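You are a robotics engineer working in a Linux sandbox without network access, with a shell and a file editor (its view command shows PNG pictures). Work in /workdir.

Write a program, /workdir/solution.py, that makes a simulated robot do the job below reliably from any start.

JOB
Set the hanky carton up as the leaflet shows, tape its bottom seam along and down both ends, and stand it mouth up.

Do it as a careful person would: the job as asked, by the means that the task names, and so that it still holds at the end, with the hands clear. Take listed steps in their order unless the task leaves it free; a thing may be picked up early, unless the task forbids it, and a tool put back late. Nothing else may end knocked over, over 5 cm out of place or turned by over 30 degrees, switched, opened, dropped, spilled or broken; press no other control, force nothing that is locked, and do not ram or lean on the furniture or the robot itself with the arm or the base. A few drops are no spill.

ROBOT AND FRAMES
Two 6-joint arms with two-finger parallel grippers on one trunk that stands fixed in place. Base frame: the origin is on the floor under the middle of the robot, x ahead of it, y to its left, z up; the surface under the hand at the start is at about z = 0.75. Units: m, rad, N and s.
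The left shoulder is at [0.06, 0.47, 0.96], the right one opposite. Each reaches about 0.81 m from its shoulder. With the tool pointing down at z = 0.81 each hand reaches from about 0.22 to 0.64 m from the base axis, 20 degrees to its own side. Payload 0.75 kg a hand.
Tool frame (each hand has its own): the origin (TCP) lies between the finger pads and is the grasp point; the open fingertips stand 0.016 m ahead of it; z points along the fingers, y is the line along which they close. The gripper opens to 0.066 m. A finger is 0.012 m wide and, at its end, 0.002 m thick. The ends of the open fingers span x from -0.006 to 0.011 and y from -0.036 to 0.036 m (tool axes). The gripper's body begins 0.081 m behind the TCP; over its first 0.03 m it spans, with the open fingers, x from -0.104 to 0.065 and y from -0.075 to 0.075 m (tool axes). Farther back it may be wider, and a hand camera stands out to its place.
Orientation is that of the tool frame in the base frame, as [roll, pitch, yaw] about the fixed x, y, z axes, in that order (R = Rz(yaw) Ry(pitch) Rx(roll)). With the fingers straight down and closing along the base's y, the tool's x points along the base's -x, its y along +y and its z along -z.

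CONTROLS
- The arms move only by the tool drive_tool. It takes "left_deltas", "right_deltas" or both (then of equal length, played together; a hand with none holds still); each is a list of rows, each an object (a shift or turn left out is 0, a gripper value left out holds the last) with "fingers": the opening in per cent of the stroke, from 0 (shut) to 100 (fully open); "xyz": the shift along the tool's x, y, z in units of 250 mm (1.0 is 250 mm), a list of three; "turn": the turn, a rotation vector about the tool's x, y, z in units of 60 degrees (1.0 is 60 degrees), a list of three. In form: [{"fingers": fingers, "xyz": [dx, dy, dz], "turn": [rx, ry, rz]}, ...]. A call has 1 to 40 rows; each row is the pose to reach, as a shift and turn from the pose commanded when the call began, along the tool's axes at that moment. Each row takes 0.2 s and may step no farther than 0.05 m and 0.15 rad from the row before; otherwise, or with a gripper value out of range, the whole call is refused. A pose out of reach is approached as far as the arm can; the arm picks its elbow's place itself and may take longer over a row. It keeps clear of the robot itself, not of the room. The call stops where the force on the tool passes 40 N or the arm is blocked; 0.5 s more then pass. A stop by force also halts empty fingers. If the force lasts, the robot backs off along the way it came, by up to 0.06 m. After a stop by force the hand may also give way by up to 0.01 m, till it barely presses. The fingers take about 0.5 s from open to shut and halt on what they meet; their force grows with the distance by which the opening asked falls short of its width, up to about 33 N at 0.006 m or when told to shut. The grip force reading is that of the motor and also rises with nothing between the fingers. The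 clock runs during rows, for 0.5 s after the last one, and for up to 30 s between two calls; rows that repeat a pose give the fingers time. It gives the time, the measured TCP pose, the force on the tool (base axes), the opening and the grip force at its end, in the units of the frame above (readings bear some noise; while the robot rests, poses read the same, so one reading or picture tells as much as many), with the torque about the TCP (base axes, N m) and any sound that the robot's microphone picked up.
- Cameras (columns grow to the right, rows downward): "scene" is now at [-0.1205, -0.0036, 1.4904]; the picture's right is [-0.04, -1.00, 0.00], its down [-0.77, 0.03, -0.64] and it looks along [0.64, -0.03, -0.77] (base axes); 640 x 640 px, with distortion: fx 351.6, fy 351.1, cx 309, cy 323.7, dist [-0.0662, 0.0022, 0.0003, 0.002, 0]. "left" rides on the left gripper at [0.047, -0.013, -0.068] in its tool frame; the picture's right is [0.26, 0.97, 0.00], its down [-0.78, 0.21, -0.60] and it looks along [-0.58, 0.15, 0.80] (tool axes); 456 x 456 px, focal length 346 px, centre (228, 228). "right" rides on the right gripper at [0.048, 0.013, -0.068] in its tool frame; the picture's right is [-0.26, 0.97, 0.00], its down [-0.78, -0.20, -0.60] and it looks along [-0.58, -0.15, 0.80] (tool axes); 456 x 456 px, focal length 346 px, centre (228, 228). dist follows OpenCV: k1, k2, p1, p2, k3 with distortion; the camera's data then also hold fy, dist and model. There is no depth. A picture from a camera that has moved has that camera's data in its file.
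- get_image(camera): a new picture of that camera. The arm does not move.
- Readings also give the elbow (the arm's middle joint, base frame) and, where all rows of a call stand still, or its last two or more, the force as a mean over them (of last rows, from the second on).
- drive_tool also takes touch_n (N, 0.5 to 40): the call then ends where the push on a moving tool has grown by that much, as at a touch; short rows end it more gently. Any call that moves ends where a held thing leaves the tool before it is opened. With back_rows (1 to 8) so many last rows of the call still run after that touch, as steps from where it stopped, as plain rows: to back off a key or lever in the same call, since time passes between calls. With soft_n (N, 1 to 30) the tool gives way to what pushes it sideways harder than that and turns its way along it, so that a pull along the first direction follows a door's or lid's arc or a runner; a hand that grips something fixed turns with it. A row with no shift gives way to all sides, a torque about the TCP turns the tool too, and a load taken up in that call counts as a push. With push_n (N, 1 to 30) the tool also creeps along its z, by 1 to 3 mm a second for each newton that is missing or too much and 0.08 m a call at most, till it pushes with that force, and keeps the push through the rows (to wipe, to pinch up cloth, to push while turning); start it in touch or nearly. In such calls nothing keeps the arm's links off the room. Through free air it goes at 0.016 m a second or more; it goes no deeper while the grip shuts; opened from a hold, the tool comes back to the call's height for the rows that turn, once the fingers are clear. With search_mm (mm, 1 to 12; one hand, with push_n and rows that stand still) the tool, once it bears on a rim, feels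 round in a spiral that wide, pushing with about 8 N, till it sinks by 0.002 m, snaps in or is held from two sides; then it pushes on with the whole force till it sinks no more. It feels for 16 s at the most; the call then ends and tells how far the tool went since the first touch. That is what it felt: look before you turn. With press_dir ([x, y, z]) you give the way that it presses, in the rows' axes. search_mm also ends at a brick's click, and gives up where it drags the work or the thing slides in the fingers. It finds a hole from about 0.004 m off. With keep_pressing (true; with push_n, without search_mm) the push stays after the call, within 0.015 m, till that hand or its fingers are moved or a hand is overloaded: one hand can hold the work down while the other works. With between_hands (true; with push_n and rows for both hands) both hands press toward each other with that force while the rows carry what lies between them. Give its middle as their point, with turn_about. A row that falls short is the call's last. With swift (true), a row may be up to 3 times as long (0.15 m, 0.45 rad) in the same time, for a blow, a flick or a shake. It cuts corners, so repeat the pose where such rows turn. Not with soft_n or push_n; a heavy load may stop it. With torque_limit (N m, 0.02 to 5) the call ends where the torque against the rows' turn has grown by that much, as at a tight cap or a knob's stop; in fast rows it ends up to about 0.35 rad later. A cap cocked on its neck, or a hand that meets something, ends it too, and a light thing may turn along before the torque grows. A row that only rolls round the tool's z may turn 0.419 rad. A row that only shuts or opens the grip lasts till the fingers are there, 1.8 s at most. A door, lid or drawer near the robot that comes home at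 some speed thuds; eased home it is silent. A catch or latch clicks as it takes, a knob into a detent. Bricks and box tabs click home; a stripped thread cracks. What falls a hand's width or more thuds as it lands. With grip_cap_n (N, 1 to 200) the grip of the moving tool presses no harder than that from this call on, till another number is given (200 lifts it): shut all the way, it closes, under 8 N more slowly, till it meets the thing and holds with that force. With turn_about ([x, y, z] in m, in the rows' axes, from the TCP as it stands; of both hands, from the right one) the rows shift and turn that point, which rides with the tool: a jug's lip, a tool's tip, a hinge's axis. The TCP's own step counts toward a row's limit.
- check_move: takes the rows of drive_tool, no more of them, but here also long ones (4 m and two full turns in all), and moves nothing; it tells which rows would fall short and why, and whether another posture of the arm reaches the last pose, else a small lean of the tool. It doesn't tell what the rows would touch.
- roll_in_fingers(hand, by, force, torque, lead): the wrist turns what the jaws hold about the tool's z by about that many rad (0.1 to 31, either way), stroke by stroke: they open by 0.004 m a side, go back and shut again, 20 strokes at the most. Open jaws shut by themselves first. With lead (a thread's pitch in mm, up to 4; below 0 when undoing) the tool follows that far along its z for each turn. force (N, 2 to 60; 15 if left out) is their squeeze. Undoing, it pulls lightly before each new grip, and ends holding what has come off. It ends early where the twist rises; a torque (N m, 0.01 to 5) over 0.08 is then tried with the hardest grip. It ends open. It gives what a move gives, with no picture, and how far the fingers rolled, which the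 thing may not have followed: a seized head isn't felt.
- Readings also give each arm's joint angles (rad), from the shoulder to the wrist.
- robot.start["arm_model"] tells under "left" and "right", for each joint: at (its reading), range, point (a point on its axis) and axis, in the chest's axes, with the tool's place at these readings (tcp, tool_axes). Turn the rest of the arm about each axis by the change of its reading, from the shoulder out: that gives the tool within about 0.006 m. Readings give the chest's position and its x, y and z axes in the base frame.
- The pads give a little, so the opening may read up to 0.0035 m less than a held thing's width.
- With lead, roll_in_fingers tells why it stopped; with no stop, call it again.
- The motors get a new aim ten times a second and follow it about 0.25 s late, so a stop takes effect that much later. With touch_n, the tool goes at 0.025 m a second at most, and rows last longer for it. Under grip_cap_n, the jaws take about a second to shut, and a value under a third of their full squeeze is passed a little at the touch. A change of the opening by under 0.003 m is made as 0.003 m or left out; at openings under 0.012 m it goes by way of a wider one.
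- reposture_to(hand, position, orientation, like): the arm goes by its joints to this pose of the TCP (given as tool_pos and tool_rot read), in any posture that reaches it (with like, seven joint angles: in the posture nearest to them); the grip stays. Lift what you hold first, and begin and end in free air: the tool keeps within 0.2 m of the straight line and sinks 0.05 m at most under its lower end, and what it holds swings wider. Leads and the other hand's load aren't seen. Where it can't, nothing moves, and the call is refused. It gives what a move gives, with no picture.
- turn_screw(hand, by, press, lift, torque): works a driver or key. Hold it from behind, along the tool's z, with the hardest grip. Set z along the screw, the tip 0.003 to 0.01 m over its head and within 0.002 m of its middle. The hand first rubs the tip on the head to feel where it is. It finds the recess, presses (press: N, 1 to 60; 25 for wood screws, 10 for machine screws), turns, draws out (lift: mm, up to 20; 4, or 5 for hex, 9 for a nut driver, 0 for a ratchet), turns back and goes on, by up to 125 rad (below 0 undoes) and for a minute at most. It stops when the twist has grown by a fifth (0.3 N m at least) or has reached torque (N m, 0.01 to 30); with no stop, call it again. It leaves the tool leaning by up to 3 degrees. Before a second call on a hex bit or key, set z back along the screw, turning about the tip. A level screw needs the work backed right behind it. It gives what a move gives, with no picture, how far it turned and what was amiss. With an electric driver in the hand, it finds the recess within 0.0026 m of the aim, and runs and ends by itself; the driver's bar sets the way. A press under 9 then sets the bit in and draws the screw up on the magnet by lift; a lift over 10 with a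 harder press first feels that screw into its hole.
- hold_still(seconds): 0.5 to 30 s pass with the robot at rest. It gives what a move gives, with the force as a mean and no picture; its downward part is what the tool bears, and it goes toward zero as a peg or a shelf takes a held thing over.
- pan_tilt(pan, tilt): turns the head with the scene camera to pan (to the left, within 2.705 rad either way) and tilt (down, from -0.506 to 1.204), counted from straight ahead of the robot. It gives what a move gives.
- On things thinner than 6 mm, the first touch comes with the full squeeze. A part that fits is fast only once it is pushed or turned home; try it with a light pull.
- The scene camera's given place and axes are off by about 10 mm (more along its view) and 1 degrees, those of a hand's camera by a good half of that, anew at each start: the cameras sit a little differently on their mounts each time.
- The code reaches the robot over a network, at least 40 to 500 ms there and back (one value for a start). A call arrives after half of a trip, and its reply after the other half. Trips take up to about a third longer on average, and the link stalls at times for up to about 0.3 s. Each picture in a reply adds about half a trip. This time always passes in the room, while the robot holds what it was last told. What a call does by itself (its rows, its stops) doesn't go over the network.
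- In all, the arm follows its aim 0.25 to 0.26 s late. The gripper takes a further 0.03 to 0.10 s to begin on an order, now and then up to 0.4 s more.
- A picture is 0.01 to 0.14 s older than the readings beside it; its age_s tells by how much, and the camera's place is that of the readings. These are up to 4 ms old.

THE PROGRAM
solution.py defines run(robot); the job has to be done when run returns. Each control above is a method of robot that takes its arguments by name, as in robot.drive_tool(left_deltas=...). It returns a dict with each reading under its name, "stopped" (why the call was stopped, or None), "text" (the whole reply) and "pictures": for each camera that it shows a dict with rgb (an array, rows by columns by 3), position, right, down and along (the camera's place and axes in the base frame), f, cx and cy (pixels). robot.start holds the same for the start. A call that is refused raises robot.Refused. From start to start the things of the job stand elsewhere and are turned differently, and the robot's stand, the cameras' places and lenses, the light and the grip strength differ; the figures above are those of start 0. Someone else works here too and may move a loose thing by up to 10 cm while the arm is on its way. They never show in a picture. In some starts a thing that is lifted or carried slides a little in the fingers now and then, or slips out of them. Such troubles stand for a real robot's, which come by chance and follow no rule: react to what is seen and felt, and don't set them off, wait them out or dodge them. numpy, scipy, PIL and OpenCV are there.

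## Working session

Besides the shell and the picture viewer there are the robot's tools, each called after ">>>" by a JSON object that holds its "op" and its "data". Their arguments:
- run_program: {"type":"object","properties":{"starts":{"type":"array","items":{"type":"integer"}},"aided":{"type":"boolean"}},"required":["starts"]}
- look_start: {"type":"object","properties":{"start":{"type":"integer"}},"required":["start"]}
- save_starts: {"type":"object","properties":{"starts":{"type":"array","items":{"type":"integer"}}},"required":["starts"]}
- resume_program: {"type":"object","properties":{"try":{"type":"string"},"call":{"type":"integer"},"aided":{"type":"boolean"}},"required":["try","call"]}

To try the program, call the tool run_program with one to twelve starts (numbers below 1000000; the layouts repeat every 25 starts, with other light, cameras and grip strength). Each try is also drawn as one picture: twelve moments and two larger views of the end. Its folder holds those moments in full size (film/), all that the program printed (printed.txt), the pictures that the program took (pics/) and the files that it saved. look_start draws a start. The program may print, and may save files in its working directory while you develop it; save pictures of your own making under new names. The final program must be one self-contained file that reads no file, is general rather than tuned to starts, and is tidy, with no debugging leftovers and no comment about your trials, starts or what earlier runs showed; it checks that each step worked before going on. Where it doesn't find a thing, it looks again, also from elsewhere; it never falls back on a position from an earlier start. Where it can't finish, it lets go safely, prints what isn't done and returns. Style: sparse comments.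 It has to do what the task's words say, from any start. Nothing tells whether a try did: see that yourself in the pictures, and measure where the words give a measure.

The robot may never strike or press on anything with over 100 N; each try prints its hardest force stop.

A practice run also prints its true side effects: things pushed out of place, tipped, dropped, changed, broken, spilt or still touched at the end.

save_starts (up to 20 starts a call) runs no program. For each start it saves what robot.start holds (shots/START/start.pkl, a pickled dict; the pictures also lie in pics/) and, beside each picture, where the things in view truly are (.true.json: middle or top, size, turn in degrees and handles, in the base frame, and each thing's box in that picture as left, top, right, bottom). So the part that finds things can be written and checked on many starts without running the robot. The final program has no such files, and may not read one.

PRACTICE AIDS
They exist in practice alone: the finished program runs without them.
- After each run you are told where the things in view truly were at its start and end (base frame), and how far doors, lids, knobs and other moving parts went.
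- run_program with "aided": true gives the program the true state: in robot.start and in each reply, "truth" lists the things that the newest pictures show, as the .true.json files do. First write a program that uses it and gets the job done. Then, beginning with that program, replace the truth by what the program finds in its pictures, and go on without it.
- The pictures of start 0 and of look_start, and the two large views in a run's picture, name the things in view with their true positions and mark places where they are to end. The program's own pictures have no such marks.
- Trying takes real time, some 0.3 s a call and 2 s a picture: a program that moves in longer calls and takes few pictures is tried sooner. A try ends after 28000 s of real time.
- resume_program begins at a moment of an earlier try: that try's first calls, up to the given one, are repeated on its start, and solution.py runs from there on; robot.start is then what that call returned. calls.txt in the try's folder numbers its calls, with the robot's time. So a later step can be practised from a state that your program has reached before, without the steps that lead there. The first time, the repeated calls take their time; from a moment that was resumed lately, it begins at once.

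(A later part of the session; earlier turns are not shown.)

```bash
cd /workdir && wc -l f/*.py && cat f/00_head.py f/10_rig.py
```

```text
  220 f/00_head.py
  210 f/10_rig.py
  120 f/50_open.py
  119 f/55_fold.py
  119 f/60_tape.py
   45 f/70_flip.py
  115 f/80_job.py
  102 f/dev.py
 1050 total
import itertools
import re

import cv2
import numpy as np
from scipy.sparse import coo_matrix
from scipy.sparse.csgraph import connected_components
from scipy.spatial.transform import Rotation

X, Y, Z = np.eye(3)
HANDS = ('left', 'right')
SIDE = {'left': -1, 'right': 1}
TABLE = 0.75
OPEN = 0.066
TIP = 0.016
LONG, SHORT, HIGH, FLAP = 0.21, 0.14, 0.11, 0.07
LID = TABLE + FLAP + HIGH + 0.003
SHOULDER = {'left': np.array([0.06, 0.47, 0.96]), 'right': np.array([0.06, -0.47, 0.96])}
LIMITS = np.array([[-3.05, 3.05], [-1.81, 1.22], [0.2, 3.1], [-3.05, 3.05], [-1.83, 2.19], [-3.05, 3.05]])
CHAIN = ((2, (0, 0, 0)), (1, (0.06, 0, 0.3)), (1, (0, 0, 0.2)), (2, (0, 0, 0.1)), (1, (0, 0, 0.105)), (2, (0, 0, 0.095)))
STIFFNESS = np.array([80, 110, 110, 52, 100, 11])
FRICTION, SAG = np.radians([[0.1, 0.75, 0.4, 0.22, 0.25, 0.25], [0, -0.37, -0.12, 0, 0, 0]])
rad = np.radians
norm = np.linalg.norm


class Trouble(Exception):
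    pass


# ---------------------------------------------------------------- geometry

def unit(v):
    return np.asarray(v, float) / norm(v)


def rot(v):
    return cv2.Rodrigues(np.array(v, float))[0]


def rvec(R):
    return Rotation.from_matrix(R).as_rotvec()


def wrap(a):
    return (a + np.pi) % (2 * np.pi) - np.pi


def heading(a):
    return np.array([np.cos(a), np.sin(a), 0])


def azimuth(v):
    return np.arctan2(v[1], v[0])


def frame(z, x):
    z = unit(z)
    x = unit(x - z * (z @ x))
    return np.array([x, np.cross(z, x), z]).T


def tool(tip, R, point=(0, 0, TIP)):
    return tip - R @ point, R


def stands(old, new, n):
    """Steps from one stand to another; a stand is a middle and a level axis."""
    turn = wrap(azimuth(new[1]) - azimuth(old[1]))
    return [(old[0] + t * (new[0] - old[0]), rot(Z * turn * t) @ old[1]) for t in np.linspace(0, 1, n + 1)[1:]]


def fk(hand, q):
    p, R, points, axes = SHOULDER[hand], np.eye(3), [], []
    for (axis, link), angle in zip(CHAIN, q):
        a = Z * SIDE[hand] if axis == 2 else Y
        points.append(p)
        axes.append(R @ a)
        R = R @ rot(a * angle)
        p = p + R @ link
    return p, R, np.c_[np.cross(axes, p - np.array(points)), axes].T


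def postures(hand, p, R):
    """Both wrist solutions for a tool pose, and the reach that is left."""
    s, upper, crook = SIDE[hand], np.hypot(0.06, 0.3), np.arctan2(0.06, 0.3)
    w = p - 0.2 * R[:, 2] - SHOULDER[hand]
    bend = np.arccos(np.clip((w @ w - upper ** 2 - 0.09) / (0.6 * upper), -1, 1))
    waist = azimuth(w)
    lift = np.arctan2(np.hypot(w[0], w[1]), w[2]) - np.arctan2(0.3 * np.sin(bend), upper + 0.3 * np.cos(bend)) - crook
    M = (rot(Z * waist) @ rot(Y * (lift + bend + crook))).T @ R
    a, b, c = s * np.arctan2(M[1, 2], M[0, 2]), np.arccos(np.clip(M[2, 2], -1, 1)), s * np.arctan2(M[2, 1], -M[2, 0])
    arm = [s * waist, lift, bend + crook]
    return np.array([arm + [a, b, c], arm + [wrap(a + np.pi), -b, wrap(c + np.pi)]]), upper + 0.3 - norm(w)


def ik(hand, p, R, near):
    return min(postures(hand, p, R)[0], key=lambda q: np.abs(wrap(q - near))[3:] @ [3, 1, 1])


def allowed(q, margin=0.08):
    return np.all(q > LIMITS[:, 0] + margin) and np.all(q < LIMITS[:, 1] - margin)


def between(a, b, step=0.04, turn=0.12, n=None):
    shift, spin = b[0] - a[0], rvec(b[1] @ a[1].T)
    n = n or int(max(1, np.ceil(norm(shift) / step), np.ceil(norm(spin) / turn)))
    return [(a[0] + shift * k / n, rot(spin * k / n) @ a[1]) for k in range(1, n + 1)]


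# ---------------------------------------------------------------- cameras

class View:
    """A picture with its camera; R's columns are right, down and along."""

    def __init__(self, data, name, q=None):
        self.name, self.q, self.rgb = name, q, np.asarray(data['rgb'], np.uint8)
        self.K = np.array([[data['f'], 0, data['cx'] - 0.5], [0, data.get('fy', data['f']), data['cy'] - 0.5], [0, 0, 1]])
        self.dist = np.array(data.get('dist', np.zeros(5)), float)
        self.p = self.told_p = np.array(data['position'], float)
        self.R = self.told_R = Rotation.from_matrix(np.array([data[k] for k in ('right', 'down', 'along')]).T).as_matrix()

    def correct(self, error):
        p, R = self.told_p, self.told_R
        if self.q is not None:
            p0, R0, _ = fk(self.name, self.q)
            p1, R1, _ = fk(self.name, self.q + error[6:])
            p, R = p1 + R1 @ R0.T @ (p - p0), R1 @ R0.T @ R
        self.p, self.R = p + R @ error[:3], R @ rot(error[3:6])
        return self

    def local_rays(self, uv):
        xy = cv2.undistortPoints(np.array(uv, float).reshape(-1, 1, 2), self.K, self.dist)[:, 0]
        rays = np.c_[xy, np.ones(len(xy))]
        return rays / norm(rays, axis=1, keepdims=True)

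    def project(self, points):
        d = (np.asarray(points) - self.p) @ self.R
        depth = np.maximum(d[..., 2], 0.4 * norm(d, axis=-1))
        x, y = d[..., 0] / depth, d[..., 1] / depth
        k1, k2, p1, p2, k3 = self.dist
        r = x * x + y * y
        s = 1 + r * (k1 + r * (k2 + r * k3))
        x, y = x * s + 2 * p1 * x * y + p2 * (r + 2 * x * x), y * s + p1 * (r + 2 * y * y) + 2 * p2 * x * y
        uv = np.stack([self.K[0, 0] * x + self.K[0, 2], self.K[1, 1] * y + self.K[1, 2]], -1)
        return np.where((depth == d[..., 2])[..., None], uv, -1e4)


def finger_mask(views):
    """True where a hand's own open fingers don't hide the room."""
    bright = np.percentile([v.rgb.max(2) for v in views], 75, axis=0)
    return cv2.erode((bright > 0.62 * np.median(bright)).astype(np.uint8), np.ones((15, 15)))


def features(view, mask):
    grey = cv2.GaussianBlur(cv2.cvtColor(view.rgb, cv2.COLOR_RGB2GRAY), (0, 0), 0.6)
    grey = np.clip(grey * (200 / np.percentile(grey, 95)), 0, 255).astype(np.uint8)
    points, codes = cv2.SIFT_create(1500, contrastThreshold=0.015).detectAndCompute(grey, mask)
    if len(points) < 2:
        return np.zeros((0, 3)), None
    return view.local_rays(np.array([k.pt for k in points]) - 0.25), np.sqrt(codes / codes.sum(1, keepdims=True))


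def tracks(views):
    """Spots seen in several views: for each sighting its view, its spot and its ray."""
    masks = {h: finger_mask([v for v in views if v.name == h]) for h in HANDS}
    found = [features(v, masks.get(v.name)) for v in views]
    first = np.cumsum([0] + [len(rays) for rays, _ in found])
    links = [np.zeros((2, 0), int)]
    for i, j in itertools.combinations([k for k, f in enumerate(found) if len(f[0]) > 20], 2):
        likeness = found[i][1] @ found[j][1].T
        second, best = np.sqrt(np.maximum(2 - 2 * np.partition(likeness, -2, axis=1)[:, -2:], 0)).T
        a = np.flatnonzero(best < 0.75 * second)
        b = likeness.argmax(1)[a]
        if len(a) >= 12:
            u, w = found[i][0][a], found[j][0][b]
            _, good = cv2.findEssentialMat(u[:, :2] / u[:, 2:], w[:, :2] / w[:, 2:], np.eye(3), cv2.RANSAC, 0.999, 0.003)
            if good is not None and np.count_nonzero(good) >= 10:
                links.append(np.array([a + first[i], b + first[j]])[:, good.ravel() > 0])
    links = np.hstack(links)
    spot = connected_components(coo_matrix((np.ones(links.shape[1]), links), (first[-1],) * 2), directed=False)[1]
    view = np.repeat(np.arange(len(views)), np.diff(first))
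    _, which, count = np.unique(spot * len(views) + view, return_inverse=True, return_counts=True)
    keep = count[which] == 1
    keep &= np.bincount(spot, keep)[spot] >= 3
    return view[keep], np.unique(spot[keep], return_inverse=True)[1], np.vstack([f[0] for f in found])[keep]


def fit_errors(views):
    """Joint offsets and camera mount errors that make all views of the room agree."""
    view, spot, local = tracks(views)
    gather = coo_matrix((np.ones(len(spot)), (spot, np.arange(len(spot))))).tocsr()
    mount = [0.005] * 3 + [0.008] * 3
    spread = np.r_[np.tile(mount + [0.025, 0.002, 0.002, 0.06, 0.035, 0.04], 2), [0.01] * 3 + [0.02] * 3]
    split = lambda x: {'left': x[:12], 'right': x[12:24], 'scene': x[24:]}

    def misses(x, weight):
        for v in views:
            v.correct(split(x)[v.name])
        eyes = np.array([v.p for v in views])[view]
        rays = np.einsum('nij,nj->ni', np.array([v.R for v in views])[view], local)
        M = (np.eye(3) - rays[:, :, None] * rays[:, None]) * weight[:, None, None]
        A = (gather @ M.reshape(-1, 9)).reshape(-1, 3, 3) + 1e-9 * np.eye(3)
        d = np.linalg.solve(A, (gather @ np.einsum('nij,nj->ni', M, eyes))[..., None])[spot, :, 0] - eyes
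        far = np.maximum((d * rays).sum(1), 0.01)
        return 350 * np.cross(rays, d) / far[:, None], far

    x, weight = np.zeros(30), np.ones(len(spot))
    for scale in np.maximum(25 * 0.72 ** np.arange(18), 0.6):
        for _ in range(2):
            e, far = misses(x, weight)
            trust = (far > 0.08) / (1 + (e ** 2).sum(1) / scale ** 2) + 1e-6
            weight = trust / np.maximum(far, 0.08) ** 2
        e = misses(x, weight)[0].ravel()
        J = np.array([misses(x + d, weight)[0].ravel() - e for d in 1e-6 * np.eye(30)]).T / 1e-6
        weighted = J.T * np.repeat(trust, 3) / (2 * scale) ** 2
        H = weighted @ J + np.diag(spread ** -2)
        x = x - np.linalg.solve(H, weighted @ e + x / spread ** 2)
    agree = np.bincount(view, norm(misses(x, weight)[0], axis=1) < 1, len(views))
    return split(x), agree, split(np.sqrt(np.diag(np.linalg.inv(H))))


# ---------------------------------------------------------------- the robot

SURVEY = {'left': [[0.4, 0.3, 1.4, 0.6, 1.4, 0.3], [0.8, -0.1, 2.2, 1.0, 0.5, 0.1], [0.8, -0.4, 2.3, -0.9, 0.4, 0.6],
                   [0.9, 0.1, 1.4, -1.0, 1.6, -0.2], [1.2, -0.1, 2.0, -1.1, 1.2, -0.9], [1.0, 0.0, 1.6, -0.9, 0.9, -1.9],
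                   [0.5, -0.8, 2.3, -0.5, 0.4, -2.4], [0.2, 0.0, 1.4, 0.9, 1.7, -0.4]],
          'right': [[1.1, -0.4, 2.2, -0.4, 0.6, 1.4], [0.9, -0.05, 2.1, -0.3, 0.6, 1.0], [1.0, 0.0, 1.8, -1.1, 0.9, -1.9],
                    [0.2, -0.9, 2.4, 0.0, 0.4, -1.6], [0.3, 0.4, 1.3, 0.6, 1.6, -0.6], [0.7, -0.1, 2.3, 2.1, 0.7, -0.8],
                    [0.5, 0.4, 2.0, 2.3, 1.4, -0.4], [0.1, 0.2, 2.5, 2.1, 1.2, 0.4]]}
PARKED = np.array([0.15, -0.05, 1.45, 0.3, 1.5, 0.0])
EMPTY = (0, np.zeros(3), TIP * Z)


def displaced(hand, pose, q, offsets):
    p0, R0, _ = fk(hand, q)
    p1, R1, _ = fk(hand, q + offsets)
    return pose[0] + p1 - p0, R1 @ R0.T @ pose[1]


def joint_step(hand, q, shift, spin):
    J = fk(hand, q)[2] * np.c_[[1, 1, 1, 0.2, 0.2, 0.2]]
    return J.T @ np.linalg.solve(J @ J.T + 3e-4 * np.eye(6), np.r_[shift, 0.2 * spin])


def camera_at(hand, eye, target):
    """The tool pose that puts a hand's camera at eye, looking at target, with the fingers above it."""
    s = SIDE[hand]
    lens = frame([-0.58, -0.15 * s, 0.8], X)
    R = frame(np.subtract(target, eye), -Z + 0.3 * unit(SHOULDER[hand] - eye)) @ lens.T
    return eye - R @ [0.047, 0.013 * s, -0.068], R


def reachable(poses, margin=0.012):
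    return all(left > margin and any(map(allowed, qs)) for qs, left in (postures(h, *pose) for h, pose in poses.items()))


def thinned(hand, path):
    """Tool poses along a fine joint path, one for each row."""
    poses, out, last = [fk(hand, q)[:2] for q in path], [], 0
    for k in range(1, len(path) - 1):
        a, b = poses[last], poses[k + 1]
        if norm(b[0] - a[0]) > 0.04 or norm(rvec(b[1] @ a[1].T)) > 0.13 or np.abs(path[k + 1] - path[last]).max() > 0.18:
            out.append(poses[k])
            last = k
    return out + poses[-1:]


class Rig:
    """Both arms, moved and read in true base coordinates."""

    def __init__(self, robot):
        self.robot, self.reply = robot, robot.start
        self.error = {'left': np.zeros(12), 'right': np.zeros(12), 'scene': np.zeros(6)}
        self.sent = {h: self.told(h) for h in HANDS}
        self.aim, self.trim, self.push, self.drag = {}, {}, {}, {}
        self.load = {h: EMPTY for h in HANDS}
        self.heard = []
        self.relax(*HANDS)

    def told(self, hand):
        return np.array(self.reply[hand + '_tool_pos']), Rotation.from_euler('xyz', self.reply[hand + '_tool_rot']).as_matrix()

    def told_joints(self, hand):
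        return np.delete(self.reply[hand + '_joint angles'], 2)

    def joints(self, hand):
        return self.told_joints(hand) + self.error[hand][6:]

    def pose(self, hand):
        return displaced(hand, self.told(hand), self.told_joints(hand), self.error[hand][6:])

    def force(self, hand):
        return np.array(self.reply[hand + '_force'])

    def width(self, hand):
        return self.reply[hand + '_width']

    def look(self, camera):
        data = self.robot.get_image(camera=camera)['pictures'][camera]
        return View(data, camera, self.told_joints(camera) if camera in HANDS else None).correct(self.error[camera])

    def wait(self, seconds):
        self.reply = self.robot.hold_still(seconds=seconds)

    def drive(self, paths, grip=None, push=None, **options):
        """Plays a list of poses for each hand while its push changes to the given force."""
        n, told = max(map(len, paths.values())), {}
        for h, path in paths.items():
            forces = np.linspace(self.push[h], (push or {}).get(h, np.zeros(3)), n + 1)[1:]
            last, told[h], self.push[h] = ik(h, *self.aim[h], self.joints(h)), [self.sent[h]], forces[-1]
            for pose, force in zip(path + path[-1:] * (n - len(path)), forces):
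                q = ik(h, *pose, last)
                self.drag[h] = np.clip(self.drag[h] + wrap(q - last) / 0.006, -1, 1)
                self.trim[h] = self.trim[h] * np.exp(-norm(fk(h, last)[0] - pose[0]) / 0.05)
                weight, middle, nose = self.load[h]
                wrench = np.r_[force + weight * Z, np.cross(pose[1] @ nose, force) + np.cross(pose[1] @ middle, weight * Z)]
                lead = self.trim[h] + SAG + FRICTION * self.drag[h] + wrench @ fk(h, q)[2] / STIFFNESS
                told[h].append(displaced(h, pose, q, lead - self.error[h][6:]))
                last = q
        rows = {h: [] for h in paths}
        for k in range(n):
            parts = max(len(between(*told[h][k:k + 2], 0.048, 0.145)) for h in paths)
            for h in paths:
                rows[h] += between(*told[h][k:k + 2], n=parts)
        for k in range(0, len(next(iter(rows.values()))), 40):
            self.send({h: r[k:k + 40] for h, r in rows.items()}, grip, options)
        self.aim.update({h: path[-1] for h, path in paths.items()})

    def send(self, rows, grip, options):
        deltas = {}
        for h, poses in rows.items():
            p0, R0 = self.sent[h]
            width = grip.get(h) if isinstance(grip, dict) else grip
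            fingers = {} if width is None else {'fingers': float(np.clip(100 * width / OPEN, 0, 100))}
            deltas[h + '_deltas'] = [{'xyz': ((p - p0) @ R0 / 0.25).tolist(), 'turn': (rvec(R0.T @ R) / rad(60)).tolist(), **fingers}
                                     for p, R in poses]
        self.reply = self.robot.drive_tool(**deltas, **options)
        text = self.reply['text']
        self.heard += re.findall(r'\w+', ' '.join(re.findall('heard: (.*)', text)))
        self.sent.update({h: poses[-1] for h, poses in rows.items()})
        if self.reply['stopped'] or 'out of reach' in text:
            self.sent.update({h: self.told(h) for h in rows})
            self.relax(*rows)
            raise Trouble(self.reply['stopped'] or 'a pose is out of reach')

    def move(self, ways, grip=None, step=0.04, passes=0, **options):
        """Straight moves through the given poses, the hands in step; the soft joints' lag is trimmed out, except along a push."""
        ways = {h: [self.aim[h]] + (w if isinstance(w, list) else [w]) for h, w in ways.items()}
        paths = {h: [] for h in ways}
        for k in range(max(map(len, ways.values())) - 1):
            legs = {h: (w[min(k, len(w) - 1)], w[min(k + 1, len(w) - 1)]) for h, w in ways.items()}
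            n = max(len(between(*leg, step)) for leg in legs.values())
            for h, leg in legs.items():
                paths[h] += between(*leg, n=n)
        for _ in range(passes + 1):
            self.drive(paths, grip, **options)
            worst = 0
            for h in ways:
                (p, R), force = self.pose(h), self.push[h]
                lag = self.aim[h][0] - p
                lag -= force * (lag @ force) / (force @ force + 1e-6)
                change = joint_step(h, self.joints(h), lag, rvec(self.aim[h][1] @ R.T))
                self.drag[h] = np.clip(self.drag[h] + change / 0.01, -1, 1)
                self.trim[h], worst = np.clip(self.trim[h] + 0.7 * change, -0.05, 0.05), max(worst, norm(lag))
            if worst < 0.002:
                break
            paths = {h: [self.aim[h]] for h in ways}

    def by(self, hand, shift):
        return self.aim[hand][0] + shift, self.aim[hand][1]

    def relax(self, *hands):
        for h in hands:
            self.aim[h], self.push[h] = self.pose(h), np.zeros(3)
            self.trim[h], self.drag[h] = np.zeros((2, 6))

    def grip(self, hand, width, **options):
        self.reply = self.robot.drive_tool(**{hand + '_deltas': [{'fingers': 100 * width / OPEN}]}, **options)
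        return self.width(hand)

    def posture(self, hand, pose, bend=None):
        """The joints for a pose that are nearest to the present ones; bend picks the wrist's side."""
        now = self.joints(hand)
        return min(postures(hand, *pose)[0], key=lambda q: np.abs(q - now)[3:] @ [2.5, 1, 0.7] + 20 * (not allowed(q))
                   + 10 * (bend is not None and bend * q[4] < 0))

    def swing(self, goals, grip=None, via=None):
        """Free moves to postures or poses: the wrist goes by its joints, the tool along a line through the via points."""
        paths, ends = {}, {}
        for h, goal in goals.items():
            start = ik(h, *self.aim[h], self.joints(h))
            ends[h] = self.posture(h, goal) if isinstance(goal, tuple) else np.array(goal, float)
            line = np.array([self.aim[h][0], *(via or {}).get(h, []), fk(h, ends[h])[0]])
            gone = np.r_[0, np.cumsum(norm(np.diff(line, axis=0), axis=1) + 1e-6)]
            q, fine = start, [start]
            for t in np.linspace(0, 1, 161)[1:-1]:
                q = np.r_[q[:3], (start + t * (ends[h] - start))[3:]]
                for _ in range(2):
                    p, _, J = fk(h, q)
                    J = J[:3, :3]
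                    q[:3] += J.T @ np.linalg.solve(J @ J.T + 1e-4 * np.eye(3), [np.interp(t * gone[-1], gone, c) for c in line.T] - p)
                fine.append(q)
            paths[h], self.trim[h] = thinned(h, fine + [ends[h]]), np.zeros(6)
        self.drive(paths, grip)
        for h, q in ends.items():
            if np.abs(self.joints(h) - q).max() > 0.6 or norm(self.pose(h)[0] - paths[h][-1][0]) > 0.04:
                self.reposture(h, q)

    def reposture(self, hand, q):
        told = q - self.error[hand][6:]
        p, R, _ = fk(hand, told)
        self.reply = self.robot.reposture_to(hand=hand, position=p.tolist(), like=np.insert(told, 2, 0).tolist(),
                                             orientation=Rotation.from_matrix(R).as_euler('xyz').tolist())
        self.sent[hand], self.aim[hand], self.trim[hand] = (p, R), fk(hand, q)[:2], np.zeros(6)

    def park(self, *hands):
        self.swing({h: PARKED for h in hands}, via={h: [np.r_[self.aim[h][0][:2], max(1.06, self.aim[h][0][2])]] for h in hands})

    def calibrate(self):
        self.reply = self.robot.pan_tilt(pan=-0.1, tilt=0.9)
        views = []
        for left, right in zip(*SURVEY.values()):
            self.swing({'left': left, 'right': right}, OPEN)
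            views += [self.look(h) for h in HANDS]
        self.park(*HANDS)
        views.append(self.look('scene'))
        self.error, agree, doubt = fit_errors(views)
        self.relax(*HANDS)
        return views
```

```bash
cd /workdir && cat f/50_open.py f/55_fold.py
```

```text
# ---------------------------------------------------------------- the flat carton

FINGER_EDGE = (-0.0045, 0, 0.012)


def fence(point, outward, tilt):
    """Both open fingertips side by side against an edge that faces outward."""
    return tool(point, frame(-Z - outward * np.tan(rad(tilt)), outward), FINGER_EDGE)


def at_edges(centre, axis, span, heights, tilts=(14, 14)):
    return {h: fence(centre + SIDE[h] * axis * span / 2 + Z * z, SIDE[h] * axis, t) for h, z, t in zip(HANDS, heights, tilts)}


def squeeze(rig, poses, force, **options):
    """Moves both hands while they press toward each other; gives the distance between them."""
    line = unit(np.subtract(*[p + R @ FINGER_EDGE for p, R in poses.values()]))
    rig.move(poses, push={h: SIDE[h] * force * line for h in HANDS}, **options)
    return norm(np.subtract(*[p + R @ FINGER_EDGE for p, R in map(rig.pose, HANDS)]))


def catch_edges(rig, centre, axis, span):
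    """Feels for the table, then closes in just above it, as upright as the reach allows; gives the heights and tilts."""
    tilts = [next((t for t in (4, 9) if reachable({h: at_edges(centre, axis, span, (0, 0), (t, t))[h]}, 0.008)), 14) for h in HANDS]

    def poses(gap, heights):
        return at_edges(centre, axis, span + 2 * gap, heights, tilts)

    rig.move(poses(0.022, (0.02, 0.02)), passes=1)
    rig.move(poses(0.022, (0.003, 0.003)), step=0.004, push={h: -3 * Z for h in HANDS})
    floor = np.array([(p + R @ FINGER_EDGE)[2] - TABLE for p, R in map(rig.pose, HANDS)])
    if floor.max() > 0.011:
        raise Trouble('a finger came down on the carton')
    for gap, up in ((0.026, 0.014), (0.018, 0.006), (0.011, 0.003), (0.005, 0.0015)):
        rig.move(poses(gap, floor + up), step=0.005)
    squeeze(rig, poses(-0.001, floor + 0.001), 1, step=0.004)
    if squeeze(rig, poses(-0.001, floor + 0.001), 4) < span - 0.014:
        raise Trouble("the fingers missed the carton's edges")
    return floor, tilts


def turn_flat(rig, old, new, span):
    floor, tilts = catch_edges(rig, *old, span)
    for stand in [old] + stands(old, new, int(2 + abs(wrap(azimuth(new[1]) - azimuth(old[1]))) / 0.25)):
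        squeeze(rig, at_edges(*stand, span, floor + 0.006), 5 if span > 0.3 else 3, step=0.012)
    squeeze(rig, at_edges(*new, span, floor + 0.005), 0)
    rig.move(at_edges(*new, span + 0.025, (0.018, 0.018)))
    rig.move(at_edges(*new, span + 0.025, (0.07, 0.07)))


def askew(axis):
    return wrap(azimuth(axis) + np.pi / 2)


def in_reach(point, axis, span):
    return all(reachable(at_edges(point, axis, span + 0.04, (z, z)), 0.008) for z in (0.005, 0.07))


def can_open(centre, u):
    return abs(askew(u)) < rad(42) and in_reach(centre, u, LONG + SHORT)


def plan_turn(centre, u, goal):
    """The hold on two opposite edges of the flat carton that turns it best toward lying crosswise: old stand, new stand, span."""
    plans = []
    for edge, span, shifts in ((u, LONG + SHORT, (0, 0.06)), (np.cross(Z, u), HIGH + 2 * FLAP, (0.02, 0.055, 0.1))):
        axis = edge * np.sign(-edge[1])
        for shift in shifts:
            offset = -shift * np.cross(Z, axis)
            if abs(askew(axis)) > rad(65) or not in_reach(centre + offset, axis, span):
                continue
            most = np.clip(askew(axis) - askew(u), -rad(55), rad(55)) - askew(axis)
            for turn in most * np.linspace(1, 0.1, 10):
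                R = rot(Z * turn)
                if in_reach(goal + R @ offset, R @ axis, span):
                    plans.append((abs(askew(R @ u)) + 2 * shift, (centre + offset, axis), (goal + R @ offset, R @ axis), span))
                    break
    return min(plans, key=lambda plan: plan[0])[1:] if plans else None


def rake_flat(rig, centre, u, goal):
    """One hand pushes the edge that faces away from the goal."""
    v = np.cross(Z, u)
    edges = [(centre + s * half * a, s * a) for a, half in ((u, (LONG + SHORT) / 2), (v, HIGH / 2 + FLAP)) for s in (1, -1)]
    for edge, outward in sorted(edges, key=lambda e: e[1] @ (goal - centre))[:2]:
        hand, way = HANDS[int(edge[1] < 0)], min(outward @ (centre - goal), 0.09)
        poses = [fence(edge + d * outward + z * Z, outward, -8) for d, z in ((0.016, 0.07), (0.016, 0.02), (0.014, 0.007), (-way, 0.005), (0.012 - way, 0.07))]
        if way > 0.02 and all(reachable({hand: pose}, 0.004) for pose in poses):
            rig.swing({hand: poses[0]}, OPEN, {hand: [poses[0][0] + 0.06 * Z - 0.06 * X]})
            rig.move({hand: poses[1]}, passes=1)
            rig.move({hand: poses[2:4]}, step=0.008)
            return rig.move({hand: poses[4]})
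    raise Trouble('the flat carton is out of reach')


def open_tube(rig, old, new):
    """Squeezes the two folds together until the tube is bent past square, so that it springs back to square."""
    centre, u = new
    span = LONG + SHORT

    def tube(angle, slope, tilts):
        across = np.sqrt(LONG ** 2 + SHORT ** 2 + 2 * LONG * SHORT * np.cos(rad(angle)))
        rise = np.arcsin(SHORT * np.sin(rad(angle)) / across) - rad(slope)
        left = 0.015 + LONG * np.sin(rad(slope))
        return at_edges(centre, u, across * np.cos(rise), (left, left + across * np.sin(rise)), tilts)

    squeeze(rig, at_edges(*old, span, *catch_edges(rig, *old, span)), 8)
    squeeze(rig, at_edges(*old, span, (0.025, 0.028), (10, 10)), 9, step=0.006)
    for stand in [old] + stands(old, new, int(1 + abs(wrap(azimuth(u) - azimuth(old[1]))) / 0.2 + norm(centre - old[0]) / 0.1)):
        across = squeeze(rig, at_edges(*stand, span, (0.07, 0.08), (14, 12)), 10, step=0.015)
    for tilts, force in (((18, 12), 13), ((22, 12), 16), ((27, 12), 17), ((30, 12), 19), ((30, 16), 21), ((30, 19), 21), ((30, 22), 21)):
        if across > span - 0.008:
            across = squeeze(rig, at_edges(*new, span, (0.075, 0.08), tilts), force)
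    for step in ((45, 17, (28, 16)), (60, 21, (28, 19)), (75, 26, (30, 21)), (95, 33, (36, 21)), (115, 39, (43, 21)), (134, 42, (50, 21))):
        squeeze(rig, tube(*step), 13, step=0.008)
    for angle, slope, tilts, force in ((122, 32, (50, 28), 7), (110, 20, (50, 36), 4), (98, 8, (48, 42), 2)):
        squeeze(rig, tube(angle, slope, tilts), force, step=0.01)
    rig.move({h: rig.by(h, SIDE[h] * 0.05 * u + 0.02 * Z) for h in HANDS}, step=0.015)


# ---------------------------------------------------------------- standing it up and folding

def on_flap(centre, u, back=0):
    v = np.cross(Z, u)
    R = frame(v * np.cos(rad(38)) - u * np.sin(rad(38)), u)
    return centre - (HIGH / 2 + FLAP - 0.022) * v + 0.03 * u + (SHORT / 2 + 0.0015) * Z - back * R[:, 2], R


def before_flap(rig, centre, u):
    pose = on_flap(centre, u, 0.06)
    rig.swing({'right': rig.posture('right', pose, -1)}, 0.05, {'right': [pose[0] + 0.06 * u - 0.02 * np.cross(Z, u) + 0.1 * Z]})


def stand_up(rig, centre, u, place, along):
    """Pinches the lying tube's upper bottom flap and stands the tube on its top flaps."""
    (p, R), v = on_flap(centre, u), np.cross(Z, u)
    reach = p - centre
    rig.move({'right': (p, R)}, step=0.02, passes=1)
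    rig.grip('right', 0)
    rig.move({'right': (p + 0.05 * Z, R)})
    turn = np.array([along, -Z, np.cross(Z, along)]).T @ np.array([u, v, Z])
    end = place + (HIGH / 2 + FLAP) * Z + turn @ reach
    R = rot(along * rad(-4)) @ turn @ R
    end = end + 0.004 * np.cross(Z, along)
    high = (end + 0.04 * Z, R)
    rig.swing({'right': rig.posture('right', high, 1)}, via={'right': [p + 0.13 * Z, (p + end) / 2 + 0.11 * Z]})
    rig.move({'right': (end + 0.015 * Z, R)})
    rig.move({'right': (end, R)}, step=0.008)


def on_short(hand, place, u, angle, r):
    """The point of a short flap that is bent by angle, r from its crease."""
    out = SIDE[hand] * u
    return place + out * (LONG / 2 + 0.003 - r * np.sin(rad(angle))) + Z * (FLAP + HIGH - 0.003 + r * np.cos(rad(angle)))


def fold_short(rig, hand, place, u):
    """Bends a short flap in, next to the wall that the other hand holds, so that the tube stays square."""
    out, v, other = SIDE[hand] * u, np.cross(Z, u), HANDS[hand == 'left']

    def pose(angle, lean, yaw, r, aside):
        R = frame(v * np.sin(rad(yaw)) - out * np.cos(rad(yaw)) - Z * np.tan(rad(lean)), -Z)
        return tool(on_short(hand, place, u, angle, r) + aside * v, R, (0.004, 0, TIP))

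    start = pose(-35, 30, 22, 0.062, 0.05)
    rig.swing({hand: start}, 0, {hand: [start[0] + 0.02 * out + 0.08 * Z]})
    rig.move({hand: pose(-12, 30, 22, 0.055, 0.05)}, passes=1)
    for *k, force in ((12, 30, 22, 0.055, 0.048, 3), (30, 32, 22, 0.054, 0.048, 4), (50, 36, 22, 0.052, 0.045, 3),
                      (80, 44, 16, 0.048, 0.035, 1), (110, 50, 4, 0.042, 0.02, 0)):
        rig.move({hand: pose(*k), other: rig.aim[other]}, step=0.01, push={other: force * out})
    rig.move({hand: [pose(70, 50, 0, 0.05, 0.015), pose(20, 50, 0, 0.1, 0.015)]}, step=0.025)


def crease_shorts(rig, place, u):
    """Bends both short flaps far in and holds them there, so that they spring back no farther than level."""
    v = np.cross(Z, u)

    def poses(angle, r, lean=0):
        return {h: tool(on_short(h, place, u, angle, r) + 0.01 * v, frame(-Z - SIDE[h] * u * np.tan(rad(lean)), -v)) for h in HANDS}

    rig.swing(poses(10, 0.085, 25), 0)
    rig.move(poses(35, 0.058, 15), passes=1)
    for k in ((70, 0.05, 5), (105, 0.04), (130, 0.034)):
        rig.move(poses(*k), step=0.012)
    for k, force in (((145, 0.03), 2), ((152, 0.029), 5)):
        rig.move(poses(*k), step=0.006, push={h: SIDE[h] * force * u for h in HANDS})
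    rig.wait(2.5)
    rig.move(poses(125, 0.032), step=0.01)
    rig.move({h: [poses(70, 0.045)[h], poses(25, 0.09, 20)[h]] for h in HANDS}, step=0.02)


def hold_back(rig, hand, place, u):
    v = np.cross(Z, u)
    R = rot(u * rad(-4)) @ frame(-Z * np.cos(rad(38)) - SIDE[hand] * u * np.sin(rad(38)), SIDE[hand] * u)
    p = place + SIDE[hand] * 0.04 * u + (SHORT / 2 + 0.005) * v + (2 * FLAP + HIGH - 0.022) * Z
    rig.move({hand: (p + 0.05 * Z + SIDE[hand] * 0.02 * u, R)}, 0.05)
    rig.move({hand: (p, R)}, step=0.02, passes=1)
    rig.grip(hand, 0)


def let_go(rig, hand, u):
    rig.grip(hand, 0.03)
    rig.relax(hand)
    rig.move({hand: [rig.by(hand, 0.05 * Z + SIDE[hand] * 0.04 * u), rig.by(hand, 0.07 * Z + SIDE[hand] * 0.12 * u)]})


def carry(rig, hand, old, new):
    """Slides the pinched carton from one stand to another; a stand is its middle and its long axis."""
    p, R = rig.aim[hand]
    turn = rot(Z * wrap(np.arctan2(new[1][1], new[1][0]) - np.arctan2(old[1][1], old[1][0])))
    end = (new[0] + turn @ (p - old[0]), turn @ R)
    rig.move({hand: [(p + 0.008 * Z, R), (end[0] + 0.008 * Z, end[1]), end]}, step=0.015, passes=1)


def fold_long(rig, place, u):
    v = np.cross(Z, u)
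    ahead = {'left': unit(u - 0.4 * v), 'right': unit(v - u)}

    def poses(angle, r, back=0):
        a, out = rad(angle), {}
        for h in HANDS:
            side = -SIDE[h] * v
            tip = place + side * (SHORT / 2 + 0.011) + Z * (FLAP + HIGH + 0.002) + r * (Z * np.cos(a) - side * np.sin(a))
            out[h] = tool(tip - back * ahead[h], frame(ahead[h] * np.cos(rad(50)) - Z * np.sin(rad(50)), -Z))
        return out

    rig.swing(poses(-18, 0.11, 0.03), 0.012)
    rig.move(poses(-25, 0.055), passes=1)
    for angle in (0, 20, 40, 60, 78, 92):
        a = rad(angle)
        rig.move(poses(angle, 0.05), step=0.01, push={h: 4 * (SIDE[h] * v * np.cos(a) - Z * np.sin(a)) for h in HANDS})
        jammed = sum(norm(rig.pose(h)[0] - rig.aim[h][0]) for h in HANDS) > 0.045
        if jammed:
            break
    rig.move({h: [poses(-40 if jammed else 45, 0.05)[h], poses(-30 if jammed else 15, 0.09, 0.04)[h]] for h in HANDS}, step=0.02)
    if jammed:
        raise Trouble('the long flaps jam on the short ones')
```

```bash
cd /workdir && cat f/60_tape.py f/70_flip.py f/80_job.py
```

```text
# ---------------------------------------------------------------- taping

ROLLER, ROLLER_R = np.array([0.1055, -0.06, 0]), 0.012
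HANDLE = np.array([-0.078, -0.026, -0.006])


def in_gun(tilt):
    return frame([np.sin(rad(tilt)), 0, -np.cos(rad(tilt))], X)


def gun_axes(lean, travel):
    """The gun upright on its roller, its handle leaning ahead by so many degrees."""
    return frame(np.cross(Z, travel), -travel * np.sin(rad(lean)) - Z * np.cos(rad(lean)))


def skew(origin, G):
    """The lying gun's angle to the arm; at zero the wrist would come to the end of its roll."""
    return wrap(azimuth(G[:, 0]) - azimuth(origin + G @ HANDLE - SHOULDER['right']))


def handle_pose(origin, G, tilt):
    angle = skew(origin, G)
    return origin + G @ HANDLE, rot(Z * np.copysign(max(rad(9) - abs(angle), 0), angle)) @ G @ in_gun(tilt)


def gun_gap(origin, G, centre, u):
    """The room between the lying gun and the flat carton."""
    points = (origin - centre + np.array([[0, 0, 0], [-0.19, -0.026, 0], ROLLER]) @ G.T) @ np.c_[u, np.cross(Z, u)]
    return min(norm(np.maximum(np.abs(points) - [(LONG + SHORT) / 2, HIGH / 2 + FLAP], 0), axis=1) - [0.053, 0.015, 0.015])


def over_gun(rig, origin, G, tilt):
    p, R = handle_pose(origin, G, tilt)
    high = (p + 0.14 * Z, R)
    rig.swing({'right': rig.posture('right', high, 1)}, via={'right': [np.r_[high[0][:2], max(1.0, rig.aim['right'][0][2])]]})


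def take_gun(rig, origin, G):
    p, R = handle_pose(origin, G, 27)
    rig.move({'right': (p + 0.04 * Z, R)}, OPEN, step=0.025)
    rig.move({'right': (p, R)}, step=0.02, passes=1)
    if not 0.017 < rig.grip('right', 0) < 0.028:
        raise Trouble("the tape gun's handle was missed")
    held = in_gun(30).T
    rig.load['right'] = (3.0, held @ -HANDLE, held @ (ROLLER - HANDLE))


def lay_gun(rig, origin, G):
    p, R = handle_pose(origin, G, 30)
    rig.move({'right': (p + 0.03 * Z, R)}, step=0.02, passes=1)
    rig.move({'right': (p + 0.002 * Z, R)}, step=0.008)
    rig.load['right'] = EMPTY
    rig.grip('right', OPEN)
    rig.move({'right': (p + 0.14 * Z, R)}, step=0.02)


def gun_at(roller, lean, travel):
    G = gun_axes(lean, travel)
    return roller + G @ (HANDLE - ROLLER), G @ in_gun(30)


def hold_lid(rig, place, u):
    R = frame(u * np.cos(rad(42)) - Z * np.sin(rad(42)), -Z)
    tip = np.r_[(place - 0.08 * u)[:2], LID]
    rig.move({'left': tool(tip + 0.07 * Z, R)}, OPEN, passes=1)
    rig.move({'left': tool(tip + 0.005 * Z, R)}, step=0.012)
    rig.move({'left': tool(tip + 0.005 * Z, R)}, push={'left': -6 * Z})


def hold_side(rig, place, u):
    """Moves the left hand from the seam to beside it, out of the gun's way."""
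    v = np.cross(Z, u)
    R = frame(rot(Z * rad(28)) @ -v - Z * np.tan(rad(38)), -Z)
    tip = np.r_[(place - 0.015 * u + 0.03 * v)[:2], LID]
    rig.swing({'left': tool(tip + 0.035 * Z, R)}, 0, {'left': [tip + 0.06 * Z + 0.08 * v - 0.06 * u]})
    rig.move({'left': tool(tip + 0.008 * Z, R)}, step=0.015)
    rig.move({'left': tool(tip + 0.002 * Z, R)}, push={'left': -6 * Z})


def on_seam(place, u, along, down, lean, off=0):
    """The gun with its roller at a place of the seam or, with down, of an end wall."""
    edge = np.r_[place[:2], LID] - u * np.clip(along, -LONG / 2 - 0.003, LONG / 2 + 0.003) - max(down, 0) * Z
    normal = Z if abs(along) < LONG / 2 else -np.sign(along) * u if down >= 0 else unit(Z - np.sign(along) * u)
    return gun_at(edge + (ROLLER_R + off) * normal, lean, -u), normal


def raise_gun(rig, place, u):
    rig.move({'right': rig.by('right', 0.14 * Z)}, step=0.02)
    pose = on_seam(place, u, -1, 0.05, -35, 0.035)[0]
    rig.swing({'right': pose}, via={'right': [pose[0] + 0.05 * u - 0.03 * np.cross(Z, u)]})


def tape(rig, place, u):
    """Up the right end, along the seam and down the left end, where tilting the gun cuts the tape."""
    def roll(along, down, lean, force, off=0, step=0.01, passes=0):
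        pose, normal = on_seam(place, u, along, down, lean, off)
        rig.move({'right': pose}, step=step, passes=passes, push={'right': -force * normal})

    roll(-1, 0.05, -35, 0, 0.015, passes=1)
    for stop in ((-1, 0.05, -35, 3), (-1, 0, -35, 3), (-1, -1, -35, 3), (-0.1, 0, -30, 4), (0.03, 0, 0, 4)):
        roll(*stop)
    rig.move({'left': [rig.by('left', 0.02 * Z - 0.01 * u), rig.by('left', 0.05 * Z - 0.09 * u + 0.13 * np.cross(Z, u))]}, step=0.025)
    roll(0.1, 0, 45, 4)
    hold_side(rig, place, u)
    for stop in ((1, -1, 50, 0.5, 0.003), (1, 0, 52, 0, 0.008), (1, 0.015, 54, 0, 0.006)):
        roll(*stop, step=0.005)
    roll(1, 0.015, 54, 6, step=0.002)
    roll(1, 0.055, 55, 6, step=0.005)
    rig.heard.clear()
    for lean in (48, 42, 36, 30, 24):
        roll(1, 0.055, lean, 5, step=0.003)
        if 'snap' in rig.heard:
            break
    roll(1, 0.055, lean, 0, 0.03)
    rig.move({'left': rig.by('left', 0.04 * Z + 0.03 * Y)})
    rig.park('left')
    rig.move({'right': [rig.by('right', 0.07 * Z - 0.04 * Y), rig.by('right', 0.11 * Z - 0.2 * Y)]}, step=0.008)


# ---------------------------------------------------------------- turning it over

CORNER_HEIGHT = FLAP + 0.042


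def at_corners(middle, axis, height, spin=0, gap=0):
    """The open fingers of both hands astride two opposite upright edges."""
    tilt, poses = rad(27) * np.cos(spin), {}
    for h in HANDS:
        R = rot(axis * spin) @ frame(-SIDE[h] * axis * np.cos(tilt) - Z * np.sin(tilt), -Z)
        poses[h] = tool(middle + height * Z + SIDE[h] * (0.1035 + gap) * axis, R)
    return poses


def diagonal(u):
    return rot(-Z * rad(26)) @ u


def beside_corners(rig, place, u):
    poses = at_corners(place, diagonal(u), CORNER_HEIGHT, 0, 0.06)
    rig.swing({h: rig.posture(h, poses[h], -1) for h in HANDS}, OPEN, {h: [poses[h][0] + 0.14 * Z] for h in HANDS})


def turn_over(rig, place, u, goal):
    """Takes the carton between both hands and rolls it about its diagonal."""
    def bring(middle, axis, height, spin=0, force=6, **options):
        rig.move(at_corners(middle, axis, height, spin), push={h: -SIDE[h] * force * axis for h in HANDS}, **options)

    old, new = (place, diagonal(u)), (goal, heading(rad(-84)))
    rig.move(at_corners(*old, CORNER_HEIGHT, 0, 0.012), step=0.015, passes=1)
    for force in (3, 6):
        bring(*old, CORNER_HEIGHT, 0, force, step=0.004)
    bring(*old, CORNER_HEIGHT + 0.02, step=0.005)
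    for stand, height in zip(stands(old, new, 2), (0.15, 0.17)):
        bring(*stand, height, step=0.012)
    for spin in rad([30, 60, 90, 120, 150, 180]):
        bring(*new, 0.17, spin)
    low = LID - TABLE - CORNER_HEIGHT
    bring(*new, low + 0.015, np.pi, step=0.015)
    bring(*new, low - 0.004, np.pi, step=0.004)
    bring(*new, low - 0.004, np.pi, 0)
    for up, gap, step in ((0.012, 0.025, 0.01), (0.06, 0.05, 0.02), (0.17, 0.08, 0.04)):
        rig.move(at_corners(*new, low + up, np.pi, gap), step=step)


# ---------------------------------------------------------------- the job

def steady(find, approach, size=0.012):
    """Approaches a thing and looks again, until it is still where it was seen."""
    seen = find()
    for _ in range(4):
        approach(*seen)
        old, seen = seen, find(seen)
        if norm(seen[0] - old[0]) < size and np.abs(seen[1] - old[1]).max() < 0.1:
            return seen
    raise Trouble('things keep moving')


class Job:
    def __init__(self, rig):
        self.rig, self.eyes = rig, Eyes(rig)
        self.edge = self.eyes.table_edge()
        self.home = self.eyes.gun()

    def spot(self, depth, least, y):
        return np.array([max(least, self.edge + depth), y, TABLE])

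    def grasp_gun(self):
        seen = steady(self.eyes.gun, lambda origin, G: over_gun(self.rig, origin, G, 27))
        take_gun(self.rig, *seen)
        return seen

    def shift_gun(self, origin, G):
        if skew(*self.grasp_gun()) * skew(origin, G) < 0:
            self.rig.move({'right': self.rig.by('right', 0.12 * Z)}, step=0.02)
            over_gun(self.rig, origin, G, 30)
        else:
            self.rig.move({'right': self.rig.by('right', 0.03 * Z)}, step=0.015)
        lay_gun(self.rig, origin, G)
        self.rig.park('right')

    def clear_gun(self):
        """Lays the gun aside if it is in the hands' way."""
        (origin, G), flat = self.eyes.gun(), self.eyes.flat()
        if origin[1] < -0.325 and gun_gap(origin, G, *flat) > 0.068:
            return
        for y in np.arange(-0.4, -0.52, -0.015):
            aside = np.array([min(origin[0], 0.52), y, origin[2]])
            turned = rot(Z * (azimuth(aside - SHOULDER['right']) + np.copysign(rad(20), skew(origin, G))))
            if gun_gap(aside, turned, *flat) > 0.08:
                break
        self.shift_gun(aside, turned)

    def return_gun(self):
        origin, G = self.eyes.gun()
        if norm(origin - self.home[0]) > 0.02 or abs(rvec(G @ self.home[1].T)[2]) > 0.2:
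            self.shift_gun(*self.home)

    def open_flat(self):
        """Turns the flat carton until both folds are in reach, then opens it."""
        rig, turning = self.rig, self.spot(0.14, 0.36, 0)

        def approach(centre, u):
            plan = ((centre, u), None, LONG + SHORT) if can_open(centre, u) else plan_turn(centre, u, turning)
            if plan:
                poses = at_edges(*plan[0], plan[2] + 0.04, (0.07, 0.07))
                rig.swing(poses, OPEN, {h: [poses[h][0] + 0.05 * Z - 0.04 * SIDE[h] * Y] for h in HANDS})

        for _ in range(6):
            centre, u = steady(self.eyes.flat, approach)
            if can_open(centre, u):
                open_tube(rig, (centre, u), (self.spot(0.16, 0.42, 0.01), -Y))
                return rig.park(*HANDS)
            plan = plan_turn(centre, u, turning)
            if plan:
                turn_flat(rig, *plan)
            else:
                rake_flat(rig, centre, u, turning)
            rig.park(*HANDS)
        raise Trouble('the flat carton could not be turned crosswise')

    def stand_and_fold(self):
        rig, eyes = self.rig, self.eyes
        centre, u = steady(eyes.tube, lambda centre, u: before_flap(rig, centre, u))
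        stand_up(rig, centre, u, self.spot(0.11, 0.40, 0), heading(rad(-92)))
        place, u = eyes.box()
        fold_short(rig, 'left', place, u)
        let_go(rig, 'right', u)
        place, u = eyes.box()
        hold_back(rig, 'left', place, u)
        fold_short(rig, 'right', place, u)
        let_go(rig, 'left', u)
        crease_shorts(rig, *eyes.box())
        place, u = eyes.box()
        rig.move({'right': rig.by('right', 0.12 * u + 0.03 * Z)})
        hold_back(rig, 'left', place, u)
        goal = self.spot(0.14, 0.41, -0.085)
        along = heading(azimuth(goal - SHOULDER['right']) - rad(87))
        carry(rig, 'left', (place, u), (goal, along))
        let_go(rig, 'left', along)
        fold_long(rig, *eyes.box())

    def tape_seam(self):
        rig, eyes = self.rig, self.eyes
        rig.park('right')
        hold_lid(rig, *eyes.box())
        rest = self.grasp_gun()
        place, u = eyes.box()
        raise_gun(rig, place, u)
        tape(rig, place, u)
        over_gun(rig, *rest, 30)
        lay_gun(rig, *rest)
        rig.park('right')

    def flip(self):
        place, u = steady(self.eyes.box, lambda place, u: beside_corners(self.rig, place, u))
        turn_over(self.rig, place, u, self.spot(0.13, 0.42, 0.03))
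        self.rig.park(*HANDS)
```

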